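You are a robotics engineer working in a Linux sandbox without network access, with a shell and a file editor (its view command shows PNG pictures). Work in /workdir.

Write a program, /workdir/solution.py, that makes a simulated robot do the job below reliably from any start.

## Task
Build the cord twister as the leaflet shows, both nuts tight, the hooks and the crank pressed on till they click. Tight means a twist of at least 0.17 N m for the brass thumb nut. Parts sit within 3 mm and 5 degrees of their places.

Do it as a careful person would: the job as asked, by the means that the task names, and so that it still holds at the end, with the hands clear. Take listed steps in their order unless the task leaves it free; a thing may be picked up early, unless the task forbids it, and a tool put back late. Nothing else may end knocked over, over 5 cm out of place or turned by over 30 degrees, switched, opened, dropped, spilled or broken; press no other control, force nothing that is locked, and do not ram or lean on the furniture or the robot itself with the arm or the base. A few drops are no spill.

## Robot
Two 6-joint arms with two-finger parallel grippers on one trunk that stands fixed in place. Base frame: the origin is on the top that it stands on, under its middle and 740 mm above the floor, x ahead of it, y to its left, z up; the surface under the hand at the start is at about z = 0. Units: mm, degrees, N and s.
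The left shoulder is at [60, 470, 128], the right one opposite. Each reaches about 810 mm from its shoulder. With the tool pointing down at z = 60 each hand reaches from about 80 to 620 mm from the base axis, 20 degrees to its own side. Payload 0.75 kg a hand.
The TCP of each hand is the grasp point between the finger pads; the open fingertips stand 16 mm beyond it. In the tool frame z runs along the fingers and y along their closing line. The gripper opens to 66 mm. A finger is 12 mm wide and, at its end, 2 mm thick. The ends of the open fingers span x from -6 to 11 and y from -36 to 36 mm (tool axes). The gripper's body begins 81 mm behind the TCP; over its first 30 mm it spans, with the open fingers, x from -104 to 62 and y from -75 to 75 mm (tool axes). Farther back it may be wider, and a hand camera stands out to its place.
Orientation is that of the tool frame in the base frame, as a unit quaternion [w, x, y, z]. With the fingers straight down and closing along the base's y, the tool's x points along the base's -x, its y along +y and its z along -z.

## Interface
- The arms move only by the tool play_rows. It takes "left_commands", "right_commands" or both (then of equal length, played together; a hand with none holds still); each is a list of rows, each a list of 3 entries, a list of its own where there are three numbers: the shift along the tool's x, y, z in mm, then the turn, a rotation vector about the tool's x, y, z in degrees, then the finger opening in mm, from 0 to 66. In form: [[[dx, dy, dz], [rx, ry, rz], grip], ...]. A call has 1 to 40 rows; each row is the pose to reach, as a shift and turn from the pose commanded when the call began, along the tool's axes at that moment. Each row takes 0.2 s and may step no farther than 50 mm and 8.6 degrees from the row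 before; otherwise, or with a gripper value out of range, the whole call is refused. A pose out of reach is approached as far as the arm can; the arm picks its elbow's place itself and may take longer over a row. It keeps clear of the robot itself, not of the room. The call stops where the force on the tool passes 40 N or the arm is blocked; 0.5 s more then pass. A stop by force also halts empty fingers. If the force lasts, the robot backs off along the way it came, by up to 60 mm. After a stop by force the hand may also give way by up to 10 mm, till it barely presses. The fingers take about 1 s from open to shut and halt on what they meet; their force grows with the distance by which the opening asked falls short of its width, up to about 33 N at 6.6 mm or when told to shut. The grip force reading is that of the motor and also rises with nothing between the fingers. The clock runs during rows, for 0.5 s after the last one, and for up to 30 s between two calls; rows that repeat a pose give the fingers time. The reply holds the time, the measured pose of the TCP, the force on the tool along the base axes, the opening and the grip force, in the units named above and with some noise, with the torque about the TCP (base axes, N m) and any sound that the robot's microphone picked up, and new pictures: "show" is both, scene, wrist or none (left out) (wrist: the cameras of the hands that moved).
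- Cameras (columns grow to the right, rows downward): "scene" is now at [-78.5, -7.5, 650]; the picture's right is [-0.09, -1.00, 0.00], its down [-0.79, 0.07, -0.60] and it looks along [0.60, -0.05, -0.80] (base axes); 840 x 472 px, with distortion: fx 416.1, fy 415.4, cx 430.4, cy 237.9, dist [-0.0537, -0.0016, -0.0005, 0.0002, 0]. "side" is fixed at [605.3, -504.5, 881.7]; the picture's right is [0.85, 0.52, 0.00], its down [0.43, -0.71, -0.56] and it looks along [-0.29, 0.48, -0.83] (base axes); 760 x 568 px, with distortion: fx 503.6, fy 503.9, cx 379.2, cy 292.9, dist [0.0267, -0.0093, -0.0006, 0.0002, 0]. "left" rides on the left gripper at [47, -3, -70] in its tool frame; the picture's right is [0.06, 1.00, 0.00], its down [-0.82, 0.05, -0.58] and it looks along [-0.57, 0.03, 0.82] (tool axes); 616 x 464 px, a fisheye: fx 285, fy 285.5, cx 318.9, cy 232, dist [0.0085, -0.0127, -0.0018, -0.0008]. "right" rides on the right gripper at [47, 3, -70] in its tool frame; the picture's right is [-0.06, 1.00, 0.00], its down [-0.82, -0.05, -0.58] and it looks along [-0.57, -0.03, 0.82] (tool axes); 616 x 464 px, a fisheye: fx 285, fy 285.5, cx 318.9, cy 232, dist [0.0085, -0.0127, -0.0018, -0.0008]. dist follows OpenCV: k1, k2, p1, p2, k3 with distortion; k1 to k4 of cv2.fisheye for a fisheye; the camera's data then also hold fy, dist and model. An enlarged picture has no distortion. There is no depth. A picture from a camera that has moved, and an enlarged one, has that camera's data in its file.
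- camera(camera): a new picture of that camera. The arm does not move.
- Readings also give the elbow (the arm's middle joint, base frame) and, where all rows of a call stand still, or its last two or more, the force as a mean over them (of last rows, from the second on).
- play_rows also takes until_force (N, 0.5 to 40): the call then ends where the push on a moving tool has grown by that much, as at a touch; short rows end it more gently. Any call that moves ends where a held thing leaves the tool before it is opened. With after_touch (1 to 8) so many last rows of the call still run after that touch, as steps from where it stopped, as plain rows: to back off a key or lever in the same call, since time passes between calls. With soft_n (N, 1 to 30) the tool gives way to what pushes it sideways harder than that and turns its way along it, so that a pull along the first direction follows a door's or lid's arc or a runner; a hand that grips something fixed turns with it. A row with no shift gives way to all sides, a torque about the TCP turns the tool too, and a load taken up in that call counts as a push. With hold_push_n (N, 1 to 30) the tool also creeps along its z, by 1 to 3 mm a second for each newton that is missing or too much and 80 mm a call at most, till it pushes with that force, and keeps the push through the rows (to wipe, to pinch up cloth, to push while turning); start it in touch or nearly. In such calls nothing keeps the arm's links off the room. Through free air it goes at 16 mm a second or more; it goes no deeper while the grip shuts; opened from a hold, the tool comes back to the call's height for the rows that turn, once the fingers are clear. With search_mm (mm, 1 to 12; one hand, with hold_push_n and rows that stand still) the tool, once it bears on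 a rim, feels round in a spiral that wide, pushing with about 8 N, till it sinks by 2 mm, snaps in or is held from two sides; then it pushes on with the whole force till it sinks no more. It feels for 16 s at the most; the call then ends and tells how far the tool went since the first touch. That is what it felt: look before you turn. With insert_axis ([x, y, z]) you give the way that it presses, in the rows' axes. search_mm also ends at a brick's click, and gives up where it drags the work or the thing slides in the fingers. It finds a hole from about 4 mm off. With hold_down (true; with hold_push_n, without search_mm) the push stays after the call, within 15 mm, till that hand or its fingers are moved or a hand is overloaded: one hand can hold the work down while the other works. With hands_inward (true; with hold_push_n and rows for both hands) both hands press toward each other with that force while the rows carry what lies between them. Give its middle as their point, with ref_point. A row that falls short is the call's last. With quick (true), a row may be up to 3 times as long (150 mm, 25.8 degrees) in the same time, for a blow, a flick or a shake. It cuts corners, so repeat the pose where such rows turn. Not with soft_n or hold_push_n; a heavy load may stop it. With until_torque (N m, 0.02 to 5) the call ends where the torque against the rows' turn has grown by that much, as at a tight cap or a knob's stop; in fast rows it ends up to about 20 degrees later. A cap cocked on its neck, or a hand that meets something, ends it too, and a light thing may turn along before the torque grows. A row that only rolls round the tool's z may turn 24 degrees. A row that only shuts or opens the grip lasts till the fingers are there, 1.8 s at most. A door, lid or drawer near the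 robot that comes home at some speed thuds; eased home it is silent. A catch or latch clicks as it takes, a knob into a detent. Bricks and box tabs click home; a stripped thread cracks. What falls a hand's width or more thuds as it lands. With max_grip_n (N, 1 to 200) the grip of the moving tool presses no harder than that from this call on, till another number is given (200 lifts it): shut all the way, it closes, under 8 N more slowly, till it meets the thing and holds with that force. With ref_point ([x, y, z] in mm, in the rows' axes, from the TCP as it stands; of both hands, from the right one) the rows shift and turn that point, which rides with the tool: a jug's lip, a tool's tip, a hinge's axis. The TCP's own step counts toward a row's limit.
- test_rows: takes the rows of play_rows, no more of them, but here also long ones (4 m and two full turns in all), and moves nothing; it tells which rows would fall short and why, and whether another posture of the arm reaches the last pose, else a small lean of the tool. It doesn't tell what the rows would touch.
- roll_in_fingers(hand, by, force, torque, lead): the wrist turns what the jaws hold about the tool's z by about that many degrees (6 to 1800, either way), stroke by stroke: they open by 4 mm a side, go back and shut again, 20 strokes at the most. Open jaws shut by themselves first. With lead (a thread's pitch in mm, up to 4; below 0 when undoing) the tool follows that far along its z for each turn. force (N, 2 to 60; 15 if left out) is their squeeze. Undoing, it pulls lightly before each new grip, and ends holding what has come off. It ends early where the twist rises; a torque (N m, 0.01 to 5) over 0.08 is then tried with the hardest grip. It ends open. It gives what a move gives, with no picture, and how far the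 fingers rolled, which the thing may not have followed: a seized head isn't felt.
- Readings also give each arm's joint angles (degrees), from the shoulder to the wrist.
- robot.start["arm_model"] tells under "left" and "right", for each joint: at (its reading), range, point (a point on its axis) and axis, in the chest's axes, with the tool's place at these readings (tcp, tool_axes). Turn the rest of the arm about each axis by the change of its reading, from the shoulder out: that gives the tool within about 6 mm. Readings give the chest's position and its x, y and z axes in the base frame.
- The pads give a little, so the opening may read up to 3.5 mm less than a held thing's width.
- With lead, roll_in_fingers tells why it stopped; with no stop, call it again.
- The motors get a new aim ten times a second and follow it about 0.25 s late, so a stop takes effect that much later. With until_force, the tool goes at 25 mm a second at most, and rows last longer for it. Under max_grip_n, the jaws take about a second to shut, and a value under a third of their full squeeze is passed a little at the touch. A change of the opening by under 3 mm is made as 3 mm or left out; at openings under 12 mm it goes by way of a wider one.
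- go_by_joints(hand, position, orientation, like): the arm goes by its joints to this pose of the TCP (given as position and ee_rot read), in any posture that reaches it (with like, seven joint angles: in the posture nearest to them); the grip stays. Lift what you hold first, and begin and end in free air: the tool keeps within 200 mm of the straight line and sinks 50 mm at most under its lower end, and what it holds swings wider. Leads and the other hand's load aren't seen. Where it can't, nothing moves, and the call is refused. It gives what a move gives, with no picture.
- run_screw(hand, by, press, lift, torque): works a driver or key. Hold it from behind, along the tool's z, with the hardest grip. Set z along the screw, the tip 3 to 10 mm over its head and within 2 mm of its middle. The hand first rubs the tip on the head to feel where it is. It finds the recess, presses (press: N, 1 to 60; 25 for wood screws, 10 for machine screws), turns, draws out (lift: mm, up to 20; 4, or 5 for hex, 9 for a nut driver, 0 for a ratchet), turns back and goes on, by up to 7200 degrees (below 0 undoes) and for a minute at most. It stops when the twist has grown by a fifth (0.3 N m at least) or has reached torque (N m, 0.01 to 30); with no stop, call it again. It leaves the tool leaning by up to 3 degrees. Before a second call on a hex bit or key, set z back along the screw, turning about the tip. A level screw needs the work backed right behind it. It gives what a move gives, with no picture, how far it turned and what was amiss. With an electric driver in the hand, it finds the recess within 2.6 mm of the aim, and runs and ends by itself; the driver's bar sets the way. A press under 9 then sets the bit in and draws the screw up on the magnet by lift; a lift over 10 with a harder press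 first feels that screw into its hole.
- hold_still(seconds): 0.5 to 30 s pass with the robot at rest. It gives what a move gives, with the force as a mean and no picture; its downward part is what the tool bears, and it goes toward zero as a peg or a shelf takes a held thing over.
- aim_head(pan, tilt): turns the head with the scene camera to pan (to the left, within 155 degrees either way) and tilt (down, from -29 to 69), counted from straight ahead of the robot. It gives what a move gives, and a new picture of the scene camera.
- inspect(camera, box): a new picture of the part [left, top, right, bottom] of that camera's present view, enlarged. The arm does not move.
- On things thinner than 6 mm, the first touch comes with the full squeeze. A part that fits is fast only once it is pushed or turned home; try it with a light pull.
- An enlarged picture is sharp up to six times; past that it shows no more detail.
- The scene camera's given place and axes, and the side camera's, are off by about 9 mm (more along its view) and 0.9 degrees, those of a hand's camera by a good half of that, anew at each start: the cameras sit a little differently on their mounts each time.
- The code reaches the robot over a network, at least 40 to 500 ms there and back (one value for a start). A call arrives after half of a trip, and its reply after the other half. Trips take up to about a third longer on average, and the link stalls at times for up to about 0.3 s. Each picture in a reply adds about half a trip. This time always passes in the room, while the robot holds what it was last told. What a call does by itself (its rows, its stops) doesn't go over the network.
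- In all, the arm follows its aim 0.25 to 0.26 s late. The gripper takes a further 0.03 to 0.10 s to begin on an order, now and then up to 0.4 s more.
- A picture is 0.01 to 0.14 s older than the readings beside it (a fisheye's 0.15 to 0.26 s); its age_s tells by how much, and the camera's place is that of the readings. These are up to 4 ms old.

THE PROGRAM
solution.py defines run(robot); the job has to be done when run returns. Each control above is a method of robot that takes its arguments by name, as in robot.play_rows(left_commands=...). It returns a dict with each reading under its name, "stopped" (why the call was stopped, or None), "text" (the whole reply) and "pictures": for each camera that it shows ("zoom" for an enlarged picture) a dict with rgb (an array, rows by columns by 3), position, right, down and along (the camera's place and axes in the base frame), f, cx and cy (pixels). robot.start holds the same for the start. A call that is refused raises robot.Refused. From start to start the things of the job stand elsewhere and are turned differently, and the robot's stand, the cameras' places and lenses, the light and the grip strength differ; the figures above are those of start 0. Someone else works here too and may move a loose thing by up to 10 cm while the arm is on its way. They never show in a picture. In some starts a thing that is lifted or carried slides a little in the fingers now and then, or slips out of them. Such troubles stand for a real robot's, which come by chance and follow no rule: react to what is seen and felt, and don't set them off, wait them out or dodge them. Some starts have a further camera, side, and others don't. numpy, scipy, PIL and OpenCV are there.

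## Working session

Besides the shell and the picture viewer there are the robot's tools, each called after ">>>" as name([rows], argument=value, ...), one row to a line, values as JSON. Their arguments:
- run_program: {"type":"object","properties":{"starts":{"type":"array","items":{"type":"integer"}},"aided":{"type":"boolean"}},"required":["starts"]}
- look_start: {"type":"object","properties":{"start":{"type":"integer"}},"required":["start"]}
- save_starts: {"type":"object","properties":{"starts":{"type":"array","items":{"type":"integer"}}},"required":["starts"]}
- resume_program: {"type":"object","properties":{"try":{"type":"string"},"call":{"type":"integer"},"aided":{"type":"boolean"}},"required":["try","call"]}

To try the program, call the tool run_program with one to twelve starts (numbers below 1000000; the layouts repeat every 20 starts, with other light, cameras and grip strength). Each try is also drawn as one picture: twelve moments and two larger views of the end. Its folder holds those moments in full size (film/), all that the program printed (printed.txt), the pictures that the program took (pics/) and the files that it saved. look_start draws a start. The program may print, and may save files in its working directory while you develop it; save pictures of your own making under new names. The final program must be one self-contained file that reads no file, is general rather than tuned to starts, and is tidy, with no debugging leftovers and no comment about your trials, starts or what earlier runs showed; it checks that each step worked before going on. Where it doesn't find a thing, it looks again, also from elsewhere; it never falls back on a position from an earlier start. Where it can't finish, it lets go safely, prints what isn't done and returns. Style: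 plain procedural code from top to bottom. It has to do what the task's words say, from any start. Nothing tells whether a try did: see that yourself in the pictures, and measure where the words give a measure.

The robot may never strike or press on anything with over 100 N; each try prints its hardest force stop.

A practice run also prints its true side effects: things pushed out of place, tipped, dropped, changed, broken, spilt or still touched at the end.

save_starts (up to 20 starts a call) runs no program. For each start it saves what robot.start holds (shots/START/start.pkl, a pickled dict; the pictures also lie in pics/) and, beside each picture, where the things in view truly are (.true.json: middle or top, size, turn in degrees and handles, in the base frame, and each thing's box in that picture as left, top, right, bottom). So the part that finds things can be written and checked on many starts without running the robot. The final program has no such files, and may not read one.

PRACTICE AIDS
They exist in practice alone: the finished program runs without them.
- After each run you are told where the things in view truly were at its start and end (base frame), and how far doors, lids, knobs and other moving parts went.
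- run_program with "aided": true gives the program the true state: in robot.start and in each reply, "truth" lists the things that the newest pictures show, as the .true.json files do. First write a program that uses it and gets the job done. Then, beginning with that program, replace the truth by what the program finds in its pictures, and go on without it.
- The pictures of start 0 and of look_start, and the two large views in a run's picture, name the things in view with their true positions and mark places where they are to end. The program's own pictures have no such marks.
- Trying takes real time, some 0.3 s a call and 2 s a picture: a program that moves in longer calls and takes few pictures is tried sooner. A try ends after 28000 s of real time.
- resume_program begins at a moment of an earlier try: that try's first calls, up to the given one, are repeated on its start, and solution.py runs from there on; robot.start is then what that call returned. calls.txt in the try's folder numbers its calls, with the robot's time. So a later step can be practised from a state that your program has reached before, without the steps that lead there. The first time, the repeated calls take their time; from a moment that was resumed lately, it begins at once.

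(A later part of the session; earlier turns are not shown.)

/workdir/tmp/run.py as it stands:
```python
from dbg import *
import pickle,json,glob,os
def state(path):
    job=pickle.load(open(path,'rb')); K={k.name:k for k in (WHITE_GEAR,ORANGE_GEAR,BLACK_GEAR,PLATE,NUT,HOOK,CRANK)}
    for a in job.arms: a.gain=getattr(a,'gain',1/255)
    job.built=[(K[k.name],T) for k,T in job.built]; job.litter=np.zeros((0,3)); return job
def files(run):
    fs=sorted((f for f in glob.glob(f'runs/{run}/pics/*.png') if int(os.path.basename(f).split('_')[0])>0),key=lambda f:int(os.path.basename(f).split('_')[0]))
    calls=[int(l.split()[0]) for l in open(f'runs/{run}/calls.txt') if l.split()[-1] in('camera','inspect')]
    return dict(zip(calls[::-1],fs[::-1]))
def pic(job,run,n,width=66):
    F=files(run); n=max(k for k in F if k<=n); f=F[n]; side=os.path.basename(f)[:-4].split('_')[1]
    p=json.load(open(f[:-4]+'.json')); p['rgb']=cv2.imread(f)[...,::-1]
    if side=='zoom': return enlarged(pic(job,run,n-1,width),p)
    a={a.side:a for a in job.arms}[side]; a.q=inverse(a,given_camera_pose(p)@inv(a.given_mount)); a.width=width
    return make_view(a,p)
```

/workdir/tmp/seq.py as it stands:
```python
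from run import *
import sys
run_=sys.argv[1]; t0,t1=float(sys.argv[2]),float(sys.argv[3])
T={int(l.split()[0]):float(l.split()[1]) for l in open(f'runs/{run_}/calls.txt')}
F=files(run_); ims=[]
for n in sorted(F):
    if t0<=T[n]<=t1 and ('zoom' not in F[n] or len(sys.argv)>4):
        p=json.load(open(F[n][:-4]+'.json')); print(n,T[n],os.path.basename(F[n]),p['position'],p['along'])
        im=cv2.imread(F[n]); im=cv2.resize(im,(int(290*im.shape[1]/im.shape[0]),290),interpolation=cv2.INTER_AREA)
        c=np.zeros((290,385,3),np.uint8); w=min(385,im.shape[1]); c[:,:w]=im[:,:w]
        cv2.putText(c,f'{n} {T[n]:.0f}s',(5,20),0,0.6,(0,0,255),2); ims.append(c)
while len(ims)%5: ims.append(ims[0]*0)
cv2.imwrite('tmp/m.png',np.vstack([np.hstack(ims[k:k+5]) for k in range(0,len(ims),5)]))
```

```bash
cd /workdir && tail -75 runs/060_start5001/calls.txt | awk '{printf "%s:%s:%s  ", $1,$2,$4}'; echo; ./py tmp/seq.py 060_start5001 1150 1280 | cut -c1-90
```

```text
520:1037.1:play_rows  521:1039.2:play_rows  522:1040.4:hold_still  523:1040.6:camera  524:1043.8:play_rows  525:1045.0:hold_still  526:1045.2:camera  527:1045.5:inspect  528:1059.0:play_rows  529:1061.6:play_rows  530:1062.8:hold_still  531:1063.0:camera  532:1063.3:inspect  533:1068.6:play_rows  534:1073.7:play_rows  535:1076.4:play_rows  536:1079.1:play_rows  537:1081.4:play_rows  538:1082.3:play_rows  539:1083.2:play_rows  540:1084.6:play_rows  541:1086.3:play_rows  542:1090.0:play_rows  543:1091.2:hold_still  544:1091.4:camera  545:1091.7:inspect  546:1099.2:play_rows  547:1101.9:play_rows  548:1104.7:play_rows  549:1107.5:play_rows  550:1110.2:play_rows  551:1111.3:hold_still  552:1111.6:camera  553:1111.8:inspect  554:1115.6:play_rows  555:1116.7:play_rows  556:1117.8:play_rows  557:1118.7:play_rows  558:1121.4:play_rows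  559:1132.8:play_rows  560:1134.3:play_rows  561:1136.0:play_rows  562:1137.8:play_rows  563:1139.1:hold_still  564:1139.3:camera  565:1139.6:inspect  566:1146.6:play_rows  567:1147.9:hold_still  568:1148.1:camera  569:1148.4:inspect  570:1158.0:play_rows  571:1159.2:hold_still  572:1159.4:camera  573:1159.8:inspect  574:1165.8:play_rows  575:1167.0:hold_still  576:1167.2:camera  577:1169.8:play_rows  578:1170.9:hold_still  579:1171.2:camera  580:1171.5:inspect  581:1199.2:play_rows  582:1200.5:hold_still  583:1200.7:camera  584:1201.0:inspect  585:1206.9:play_rows  586:1208.2:play_rows  587:1211.1:play_rows  588:1212.3:hold_still  589:1212.5:camera  590:1238.6:play_rows  591:1243.2:play_rows  592:1244.4:hold_still  593:1244.6:camera  594:1271.4:play_rows  
572 1159.4 629_right.png [331.4, 3.7, 193.3] [0.6666, -0.103, -0.7383]
576 1167.2 633_right.png [271.9, -56.6, 320.5] [0.6721, 0.3107, -0.6721]
579 1171.2 636_right.png [365.0, -30.3, 159.4] [0.5258, 0.6054, -0.5975]
583 1200.7 640_right.png [357.2, -32.9, 155.4] [0.5102, 0.5951, -0.621]
589 1212.5 646_left.png [227.1, 188.3, 322.9] [0.5584, 0.0577, -0.8275]
593 1244.6 651_right.png [220.6, -179.5, 330.8] [0.6148, -0.0443, -0.7875]
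```

View /workdir/tmp/m.png

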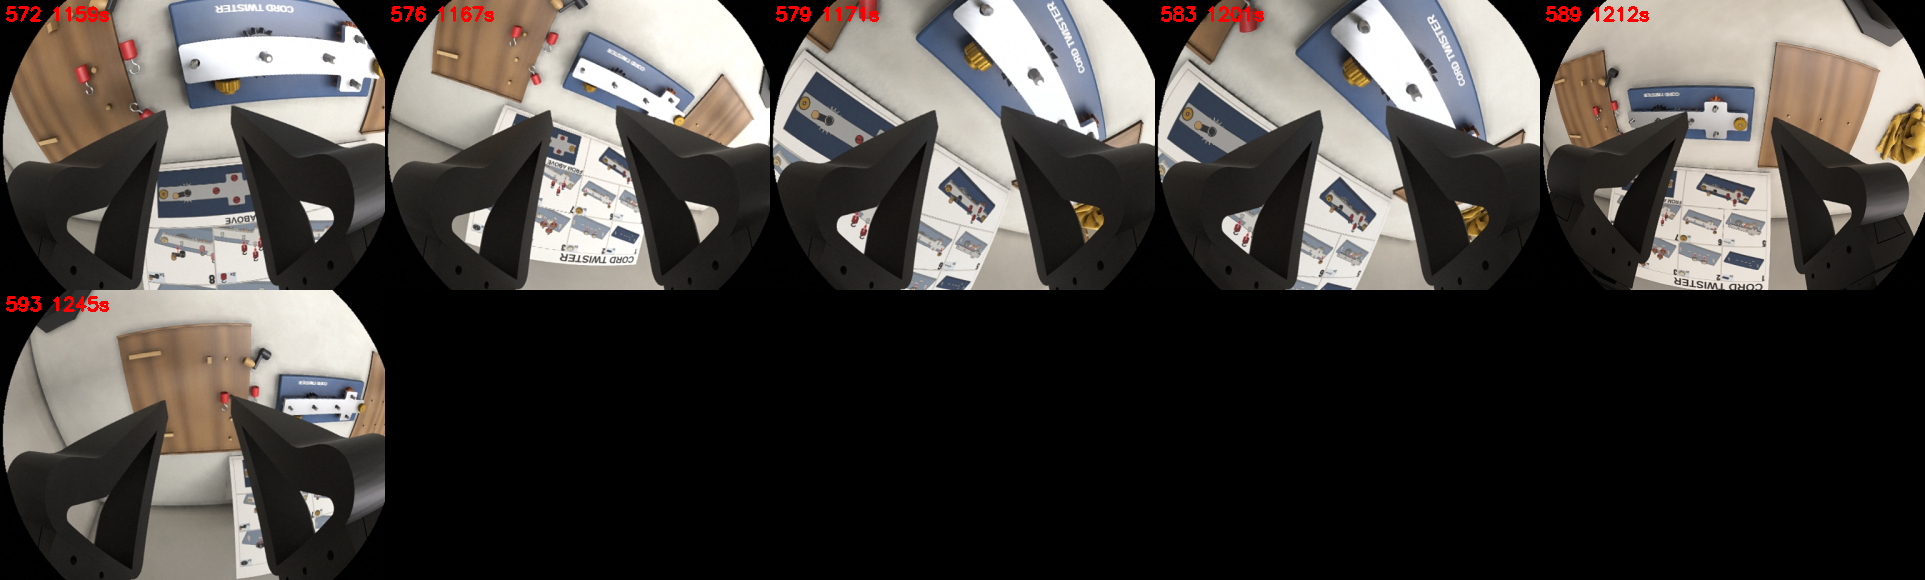

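```bash
cd /workdir && ./py tmp/seq.py 060_start5001 1040 1150 z | cut -c1-90; cp tmp/m.png tmp/m1.png; tail -150 runs/060_start5155/calls.txt | awk '{printf "%s:%s:%s  ", $1,$2,substr($4,1,4)}'; echo
```

```text
523 1040.6 577_right.png [274.0, -296.4, 337.7] [0.6083, -0.0503, -0.7921]
526 1045.2 581_right.png [299.5, -160.2, 163.8] [0.4692, 0.4843, -0.7385]
527 1045.5 582_zoom.png [299.5, -160.2, 163.8] [0.4692, 0.4843, -0.7385]
531 1063.0 586_right.png [300.3, -155.0, 127.3] [0.3998, 0.4647, -0.7901]
532 1063.3 587_zoom.png [300.3, -155.0, 127.3] [0.3998, 0.4647, -0.7901]
544 1091.4 599_right.png [346.8, -47.7, 173.8] [0.3332, 0.4991, -0.7999]
545 1091.7 600_zoom.png [346.8, -47.7, 173.8] [0.3332, 0.4991, -0.7999]
552 1111.6 608_right.png [346.6, -46.4, 147.2] [0.3277, 0.508, -0.7966]
553 1111.8 609_zoom.png [346.6, -46.4, 147.2] [0.3277, 0.508, -0.7966]
564 1139.3 620_right.png [345.3, -36.5, 199.9] [0.444, 0.5054, -0.7398]
565 1139.6 621_zoom.png [345.3, -36.5, 199.9] [0.444, 0.5054, -0.7398]
568 1148.1 624_right.png [386.6, -42.7, 209.0] [-0.1798, 0.6168, -0.7663]
569 1148.4 625_zoom.png [386.6, -42.7, 209.0] [-0.1798, 0.6168, -0.7663]
569:1143.8:hold  570:1144.0:came  571:1147.5:play  572:1148.8:hold  573:1149.0:came  574:1149.4:insp  575:1160.4:play  576:1161.7:hold  577:1161.9:came  578:1162.4:insp  579:1172.9:play  580:1175.0:play  581:1176.3:hold  582:1176.5:came  583:1180.4:play  584:1181.7:hold  585:1181.9:came  586:1185.0:play  587:1186.1:play  588:1187.4:hold  589:1187.7:came  590:1190.1:play  591:1191.4:hold  592:1191.6:came  593:1194.7:play  594:1195.8:play  595:1197.0:hold  596:1197.3:came  597:1199.3:play  598:1202.8:play  599:1205.0:play  600:1206.2:hold  601:1206.5:came  602:1209.1:play  603:1210.4:hold  604:1210.7:came  605:1215.6:play  606:1216.8:hold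  607:1217.1:came  608:1222.8:play  609:1224.0:hold  610:1224.3:came  611:1227.7:play  612:1229.0:hold  613:1229.3:came  614:1231.7:play  615:1233.0:hold  616:1233.2:came  617:1236.3:play  618:1237.5:hold  619:1237.8:came  620:1240.2:play  621:1243.4:play  622:1244.7:hold  623:1245.0:came  624:1248.4:play  625:1249.7:hold  626:1250.0:came  627:1250.4:insp  628:1263.5:play  629:1265.4:play  630:1266.7:hold  631:1267.0:came  632:1270.8:play  633:1272.1:hold  634:1272.3:came  635:1275.2:play  636:1276.5:hold  637:1276.7:came  638:1277.1:insp  639:1288.8:play  640:1290.2:play  641:1291.4:hold  642:1291.7:came  643:1294.1:play  644:1295.4:hold  645:1295.7:came  646:1298.9:play  647:1300.3:play  648:1301.5:hold  649:1301.8:came  650:1305.1:play  651:1306.3:hold  652:1306.6:came  653:1307.0:insp  654:1318.2:play  655:1321.2:play  656:1323.1:play  657:1324.4:hold  658:1324.7:came  659:1327.7:play  660:1329.0:hold  661:1329.2:came  662:1333.0:play  663:1334.3:hold  664:1334.5:came  665:1339.2:play  666:1340.5:hold  667:1340.8:came  668:1346.7:play  669:1347.9:hold  670:1348.2:came  671:1351.6:play  672:1352.9:hold  673:1353.2:came  674:1355.6:play  675:1356.9:hold  676:1357.1:came  677:1360.6:play  678:1363.0:play  679:1364.3:hold  680:1364.5:came  681:1367.4:play  682:1369.6:play  683:1370.8:hold  684:1371.1:came  685:1374.3:play  686:1375.7:play  687:1377.0:hold  688:1377.2:came  689:1377.7:insp  690:1388.1:play  691:1389.4:hold  692:1389.6:came  693:1390.0:insp  694:1400.1:play  695:1401.4:hold  696:1401.7:came  697:1402.1:insp  698:1412.9:play  699:1415.7:play  700:1416.9:hold  701:1417.2:came  702:1421.0:play  703:1422.3:hold  704:1422.5:came  705:1426.0:play  706:1427.2:hold  707:1427.5:came  708:1429.9:play  709:1431.2:hold  710:1431.5:came  711:1434.6:play  712:1435.8:hold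  713:1436.1:came  714:1439.1:play  715:1441.1:play  716:1442.3:hold  717:1442.6:came  718:1445.1:play  
```

View /workdir/tmp/m1.png

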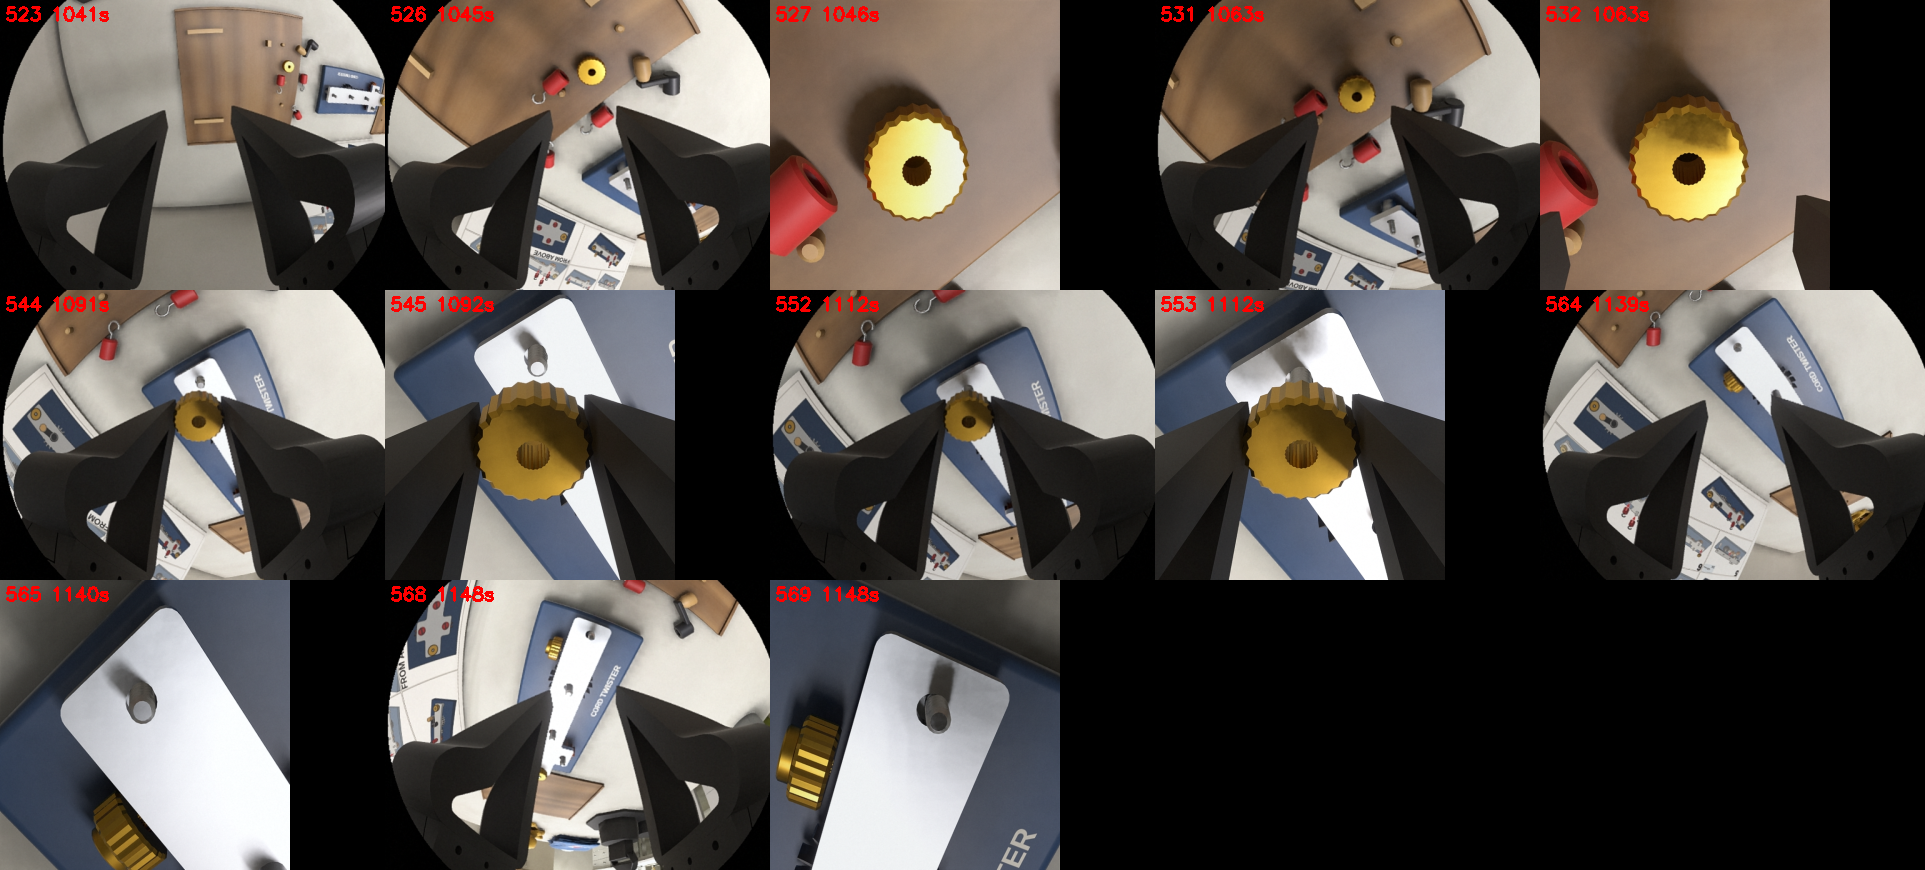

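```bash
cd /workdir && sed -n 505,572p runs/060_start5155/calls.txt | awk '{printf "%s:%s:%s  ", $1,$2,substr($4,1,4)}'; echo; ./py tmp/seq.py 060_start5155 1020 1150 z | cut -c1-90; cat dev/probe.py; cat src/20_arm.py src/25_moves.py
```

```text
505:1014.1:hold  506:1015.3:play  507:1016.6:hold  508:1017.8:play  509:1019.0:hold  510:1020.8:play  511:1022.4:play  512:1024.2:play  513:1031.5:play  514:1032.8:hold  515:1033.0:came  516:1033.5:insp  517:1038.5:play  518:1039.7:play  519:1040.9:hold  520:1041.2:came  521:1046.1:play  522:1047.3:hold  523:1047.6:came  524:1051.3:play  525:1052.7:play  526:1054.0:hold  527:1054.2:came  528:1054.6:insp  529:1070.1:play  530:1073.9:play  531:1075.2:hold  532:1075.4:came  533:1075.8:insp  534:1081.3:play  535:1084.1:play  536:1086.4:play  537:1087.4:play  538:1088.4:play  539:1089.8:play  540:1091.5:play  541:1095.0:play  542:1096.6:play  543:1098.4:play  544:1102.5:play  545:1103.7:hold  546:1104.0:came  547:1106.7:play  548:1107.9:hold  549:1108.2:came  550:1113.1:play  551:1114.3:hold  552:1114.6:came  553:1120.3:play  554:1121.6:hold  555:1121.8:came  556:1125.0:play  557:1126.2:play  558:1127.5:hold  559:1127.7:came  560:1130.2:play  561:1131.4:hold  562:1131.7:came  563:1135.6:play  564:1136.8:play  565:1138.0:hold  566:1138.3:came  567:1140.3:play  568:1142.5:play  569:1143.8:hold  570:1144.0:came  571:1147.5:play  572:1148.8:hold  
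515 1033.0 571_right.png [411.5, -70.1, 178.8] [0.4297, 0.4471, -0.7845]
516 1033.5 572_zoom.png [411.5, -70.1, 178.8] [0.4297, 0.4471, -0.7845]
520 1041.2 576_right.png [272.4, -296.6, 334.1] [0.5567, -0.0181, -0.8306]
523 1047.6 579_right.png [81.3, -146.1, 333.2] [0.566, -0.04, -0.8235]
527 1054.2 583_right.png [290.8, -241.6, 161.5] [0.4889, 0.4297, -0.7592]
528 1054.6 584_zoom.png [290.8, -241.6, 161.5] [0.4889, 0.4297, -0.7592]
532 1075.4 588_right.png [315.9, -264.0, 130.0] [0.0296, 0.5907, -0.8064]
533 1075.8 589_zoom.png [315.9, -264.0, 130.0] [0.0296, 0.5907, -0.8064]
546 1104.0 603_right.png [229.9, -88.8, 327.6] [0.5561, -0.0464, -0.8298]
549 1108.2 606_right.png [271.7, -292.5, 334.1] [0.5533, -0.0289, -0.8324]
552 1114.6 609_right.png [82.5, -143.8, 333.4] [0.5637, -0.0443, -0.8247]
555 1121.8 612_right.png [368.3, -394.7, 335.3] [0.5607, -0.0139, -0.8279]
559 1127.7 616_right.png [215.0, -26.0, 324.2] [0.698, -0.0309, -0.7155]
562 1131.7 619_right.png [357.4, -162.2, 315.0] [0.6832, -0.035, -0.7294]
566 1138.3 623_right.png [192.3, -425.3, 334.3] [0.5634, -0.0127, -0.8261]
570 1144.0 628_left.png [270.0, 304.1, 332.9] [0.5512, 0.0614, -0.8321]
573 1149.0 631_left.png [314.0, 538.4, 152.3] [0.5834, 0.2141, -0.7835]
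574 1149.4 632_zoom.png [314.0, 538.4, 152.3] [0.5834, 0.2141, -0.7835]
def run(robot):
    print([l for l in robot.start["text"].split("\n") if not l.startswith(("left","chest","head"))])
    r=robot.camera(camera="right")
    for t in r.get("truth") or []:
        if "bed" in t["name"] or "nut" in t["name"]: print(t["name"],t["centre"],t["yaw"],t.get("tilt"))
    robot.inspect(camera="right",box=[200,140,440,320])
    robot.aim_head(pan=-12,tilt=55)
    robot.inspect(camera="scene",box=[330,160,530,320])


# ---------------------------------------------------------------- arms

JOINTS = [0, 1, 3, 4, 5, 6]
JOINT_LOW = np.array([-170, -95, 22, -170, 12, -168.0])
JOINT_HIGH = np.array([170, 67, 165, 170, 120, 168.0])
SHOULDER, ROLL = np.eye(6)[[1, 5]]
FRICTION_LAG = np.array([0.5, 0.9, 0.7, 0.5, 0.6, 0.6])
DITHER = np.array([0.75, 1.5, -1.2, 0.9, 1.2, 0.9])
WRIST_DITHER = np.array([0, 0, 0, 0.7, 0.9, 0.7])


def make_arm(robot, side):
    """An arm's chain at zero joint angles, its calibration and what it was last told.
    The last joint is counted about the tool's z, so that it screws in on either arm."""
    model = robot.start["arm_model"][side]
    chest, axes = np.array(robot.start["chest position"]), unit(np.array(model["axis"])[JOINTS])
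    senses = np.r_[np.ones(5), np.sign(axes[5] @ model["tool_axes"][2])]
    arm = SimpleNamespace(robot=robot, side=side, sign=1 if side == "left" else -1, opening=66.0,
                          points=np.array(model["point"])[JOINTS] + chest, axes=axes * senses[:, None], senses=senses,
                          home=pose(model["tcp"] + chest, orthonormal(model["tool_axes"])),
                          offsets=np.zeros(6), tips=pose((3.5, 0, 14.5)), white=np.ones(3), load=None, parked=False,
                          clicked=False)
    frames = joint_frames(arm, -np.array(model["at"])[JOINTS] * senses)
    arm.points = np.array([apply(T, p) for T, p in zip(frames, arm.points)])
    arm.axes = np.array([T[:3, :3] @ a for T, a in zip(frames, arm.axes)])
    arm.home = frames[-1] @ arm.home
    take_reading(arm, robot.start)
    arm.aim = arm.q.copy()
    arm.mount = arm.given_mount = inv(forward(arm, arm.q)) @ given_camera_pose(robot.start["pictures"][side])
    arm.gain = camera_gain(robot.start["pictures"][side])
    return arm


def joint_frames(arm, q):
    frames, T = [], np.eye(4)
    for point, axis, angle in zip(arm.points, arm.axes, q):
        R = rot(axis * angle)
        T = T @ pose(point - R @ point, R)
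        frames.append(T)
    return frames


def forward(arm, q):
    return joint_frames(arm, q)[-1] @ arm.home


def inverse(arm, T):
    """Joint angles for a tool pose, elbow up and wrist unflipped; stretched if it is too far."""
    shoulder, elbow, wrist = arm.points[[1, 2, 4]]
    goal = apply(T @ inv(arm.home), wrist) - shoulder
    a, b = norm(elbow - shoulder), norm(wrist - elbow)
    q = np.zeros(6)
    q[0] = angle_about(arm.axes[0], np.cross(arm.axes[1], EZ), goal)
    bend = np.degrees(np.arccos(np.clip((goal @ goal - a * a - b * b) / (2 * a * b), -1, 1)))
    q[2] = bend - angle_about(arm.axes[2], elbow - shoulder, wrist - elbow)
    frames = joint_frames(arm, q)
    q[1] = angle_about(frames[0][:3, :3] @ arm.axes[1], apply(frames[2], wrist) - shoulder, goal)
    basis = orthonormal([arm.axes[3], arm.axes[4], np.cross(arm.axes[3], arm.axes[4])])
    turn = joint_frames(arm, q)[2][:3, :3].T @ T[:3, :3] @ arm.home[:3, :3].T
    q[3:] = Rotation.from_matrix(basis.T @ turn @ basis).as_euler("XYX", degrees=True)
    q[5] *= np.sign(arm.axes[3] @ arm.axes[5])
    return q


def take_reading(arm, reply):
    """Joint angles that best agree with both the joint readings and the tool's read pose."""
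    w, x, y, z = reply[arm.side + "_ee_rot"]
    read = pose(reply[arm.side + "_position"], Rotation.from_quat([x, y, z, w]).as_matrix())
    q = np.array(reply[arm.side + "_joint angles"])[JOINTS] * arm.senses
    back = inv(forward(arm, q))
    jacobian = np.array([untwist(back @ forward(arm, q + 0.01 * step)) / 0.01 for step in np.eye(6)]).T
    weight = np.repeat([1 / 0.08, 1 / 0.05], 3)
    arm.q = q + np.linalg.lstsq(np.vstack([jacobian * weight[:, None], np.eye(6) / 0.035]),
                                np.r_[untwist(back @ read) * weight, np.zeros(6)], rcond=None)[0]
    arm.width = reply[arm.side + "_grip_width"]
    arm.clicked |= "snap" in reply["text"]
    arm.reply = reply


def hand_pose(arm, q=None):
    """True pose of the hand: the tool's axes, with the origin midway between the fingertips."""
    return forward(arm, (arm.q if q is None else q) + arm.offsets) @ arm.tips


def joints_for(arm, H):
    return inverse(arm, H @ inv(arm.tips)) - arm.offsets


def joint_margin(arm, H):
    """Degrees that the joints have to spare at this hand pose; below zero it is out of reach."""
    q = joints_for(arm, H)
    return min((q - JOINT_LOW).min(), (JOINT_HIGH - q).min())


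def send(arm, steps, aim, **options):
    """One call of rows that ends at a joint aim. False if it was refused or stopped, or fell short."""
    rows = [[step[:3].tolist(), step[3:].tolist(), float(arm.opening)] for step in steps]
    try:
        take_reading(arm, arm.robot.play_rows(**{arm.side + "_commands": rows}, **options))
    except arm.robot.Refused:
        return False
    stopped = arm.reply["stopped"] or "out of reach" in arm.reply["text"] or np.abs(aim - arm.q).max() > 8
    arm.aim = arm.q.copy() if stopped or "hold_push_n" in options else np.array(aim)
    return not stopped


def play(arm, aims, **options):
    """Send the arm through these joint aims, a row each. False if it was stopped on the way."""
    while len(aims):
        back = inv(forward(arm, arm.aim))
        count = min(40, len(aims))
        while count > 1 and np.abs(np.array(aims[:count]) - arm.aim).sum(1).max() > 170:
            count -= 1
        if not send(arm, [untwist(back @ forward(arm, q)) for q in aims[:count]], aims[count - 1], **options):
            return False
        aims = aims[count:]
    return True


def eased(count):
    """Fractions of a way that start and end gently."""
    speeds = np.minimum(np.minimum(np.arange(count) + 1, np.arange(count)[::-1] + 1), 3)
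    return np.cumsum(speeds) / speeds.sum()


def reach_for(arm, q, point):
    """These joint angles with the first three changed so that the fingertips are at a point."""
    q = np.array(q)
    for _ in range(3):
        frames = joint_frames(arm, q + arm.offsets)
        tips = (frames[-1] @ arm.home @ arm.tips)[:3, 3]
        slopes = np.radians([np.cross(T[:3, :3] @ axis, tips - apply(T, on_axis))
                             for T, axis, on_axis in zip(frames[:3], arm.axes, arm.points)]).T
        bend = max(np.linalg.solve(slopes, point - tips)[2], min(0, JOINT_LOW[2] - q[2]))
        q[:3] += np.r_[np.linalg.lstsq(slopes[:, :2], point - tips - bend * slopes[:, 2], rcond=None)[0], bend]
    return q


def line(arm, q0, q1, step=40.0):
    """Joint aims from q0 to q1: the wrist turns evenly and the fingertips keep to a straight line where they can."""
    p0, p1 = hand_pose(arm, q0)[:3, 3], hand_pose(arm, q1)[:3, 3]
    count = int(max(norm(p1 - p0) / step, np.abs(q1 - q0).max() / 6)) + 1
    while True:
        shares = eased(count + 2 * (count > 1))
        aims = [q0 + s * (q1 - q0) for s in shares]
        if count < 100:
            aims = [reach_for(arm, q, p0 + s * (p1 - p0)) for q, s in zip(aims, shares)]
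        tools = [forward(arm, q) for q in [q0] + aims]
        steps = np.array([untwist(inv(A) @ B) for A, B in zip(tools, tools[1:])])
        if norm(steps[:, :3], axis=1).max() < 45 and norm(steps[:, 3:], axis=1).max() < 7.5:
            return aims
        count += 1 + count // 8


def at_height(arm, q, height):
    """These joint angles with the shoulder alone turned so that the hand is at a height."""
    q = np.array(q)
    for _ in range(3):
        here = hand_pose(arm, q)[2, 3]
        q += SHOULDER * (height - here) / (hand_pose(arm, q + SHOULDER)[2, 3] - here)
    return q


def raised(arm, q, height):
    """Joint angles for the hand lifted to a height: straight up where the arm can, else by its shoulder."""
    H = hand_pose(arm, q)
    if H[2, 3] >= height:
        return q
    H = shifted(H, EZ * (height - H[2, 3]))
    straight = joint_margin(arm, H) > 0 and np.abs(joints_for(arm, H) - q)[3:].max() < 40
    return joints_for(arm, H) if straight else at_height(arm, q, height)


# ---------------------------------------------------------------- moves

def rest(arm):
    take_reading(arm, arm.robot.hold_still(seconds=0.5))


def set_opening(arm, opening, rows=3, **options):
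    arm.opening = min(opening, 66.0)
    play(arm, [arm.aim] * rows, **options)


def close_fingers(arm, force=200):
    set_opening(arm, 0.0, 2, max_grip_n=force)


def holding(arm):
    return arm.load is not None and abs(arm.width - arm.load.kind.width) < 3


def lift(arm, by):
    """False if the hand is held down."""
    height = hand_pose(arm)[2, 3] + by
    play(arm, line(arm, arm.aim, raised(arm, arm.aim, height), 12))
    return hand_pose(arm)[2, 3] > height - 0.8 * by


def roll(arm, angle, step, **options):
    """Turn the last joint alone. False if that was stopped."""
    steps = np.linspace(0, angle * ROLL, min(40, int(abs(angle) / step) + 1) + 1)[1:]
    return send(arm, steps, arm.aim + steps[-1], **options)


def wobble(arm, centre, size, rows):
    """Friction leaves each joint somewhere near its aim; a dying wobble shakes it loose."""
    swings = [centre + size * (1 - i / rows) * (-1) ** i for i in range(rows)]
    return play(arm, line(arm, arm.aim, centre, 12) + swings + [centre])


def misses(arm, q, H, points):
    """How far lowering the shoulder alone would leave the hand from H: its points sideways, then its turn."""
    landing = hand_pose(arm, at_height(arm, q, H[2, 3]))
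    sideways = (apply(landing, points) - apply(H, points))[:, :2]
    return np.r_[sideways.ravel(), 0.4 * rotvec(landing[:3, :3] @ H[:3, :3].T)]


def lined_up(arm, H, points, tolerance):
    miss = misses(arm, arm.q, H, points)
    return norm(miss[:-3].reshape(-1, 2), axis=1).max() < tolerance and norm(miss[-3:]) < 1.2 * tolerance


def line_up(arm, H, gap, tolerance, points=((0, 0, 0),)):
    """Hover a gap above H, so that lowering the shoulder alone brings the hand's points onto it."""
    hover, trim = at_height(arm, joints_for(arm, H), H[2, 3] + gap), None
    for _ in range(14):
        if trim is None:
            if not wobble(arm, hover, DITHER, 20):
                return False
            arm.aim = arm.aim + 0.7 * (arm.q - arm.aim)
        elif not wobble(arm, arm.aim + np.r_[0, 0, 0, 0.75 * trim], WRIST_DITHER, 8):
            return False
        if lined_up(arm, H, points, tolerance):
            break
        miss = misses(arm, arm.q, H, points)
        slopes = np.array([misses(arm, arm.q + step, H, points) - miss for step in np.eye(6)[3:]]).T
        trim = np.linalg.lstsq(slopes, -miss, rcond=None)[0]
        if norm(miss + slopes @ trim) > 0.5 or norm(trim) > 3 or hand_pose(arm)[2, 3] < H[2, 3] + gap - 6:
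            trim = None
    return True


def lower(arm, height, slack=2.0):
    """Lower the hand to a height by the shoulder alone, then stop pushing. Gives by how much it stays above."""
    stuck = 0.5
    for _ in range(3):
        before = hand_pose(arm)[2, 3]
        if before < height + slack:
            break
        goal = arm.aim + at_height(arm, arm.q, height) - arm.q + stuck * SHOULDER
        if not play(arm, list(np.linspace(arm.aim, goal, int((before - height) / 3) + 2)[1:])):
            break
        stuck = 0.0
        if arm.aim[1] - arm.q[1] > (1.5 if hand_pose(arm)[2, 3] > before - 0.5 else 2.4):
            break
    play(arm, [arm.aim + SHOULDER * (arm.q - arm.aim - 0.2)])
    return hand_pose(arm)[2, 3] - height


def press(arm, force, rows=10, **options):
    """Creep straight down till the hand pushes with a force."""
    axis = -forward(arm, arm.q + arm.offsets)[2, :3]
    return play(arm, [arm.aim] * rows, hold_push_n=force, insert_axis=axis.tolist(), **options)
```

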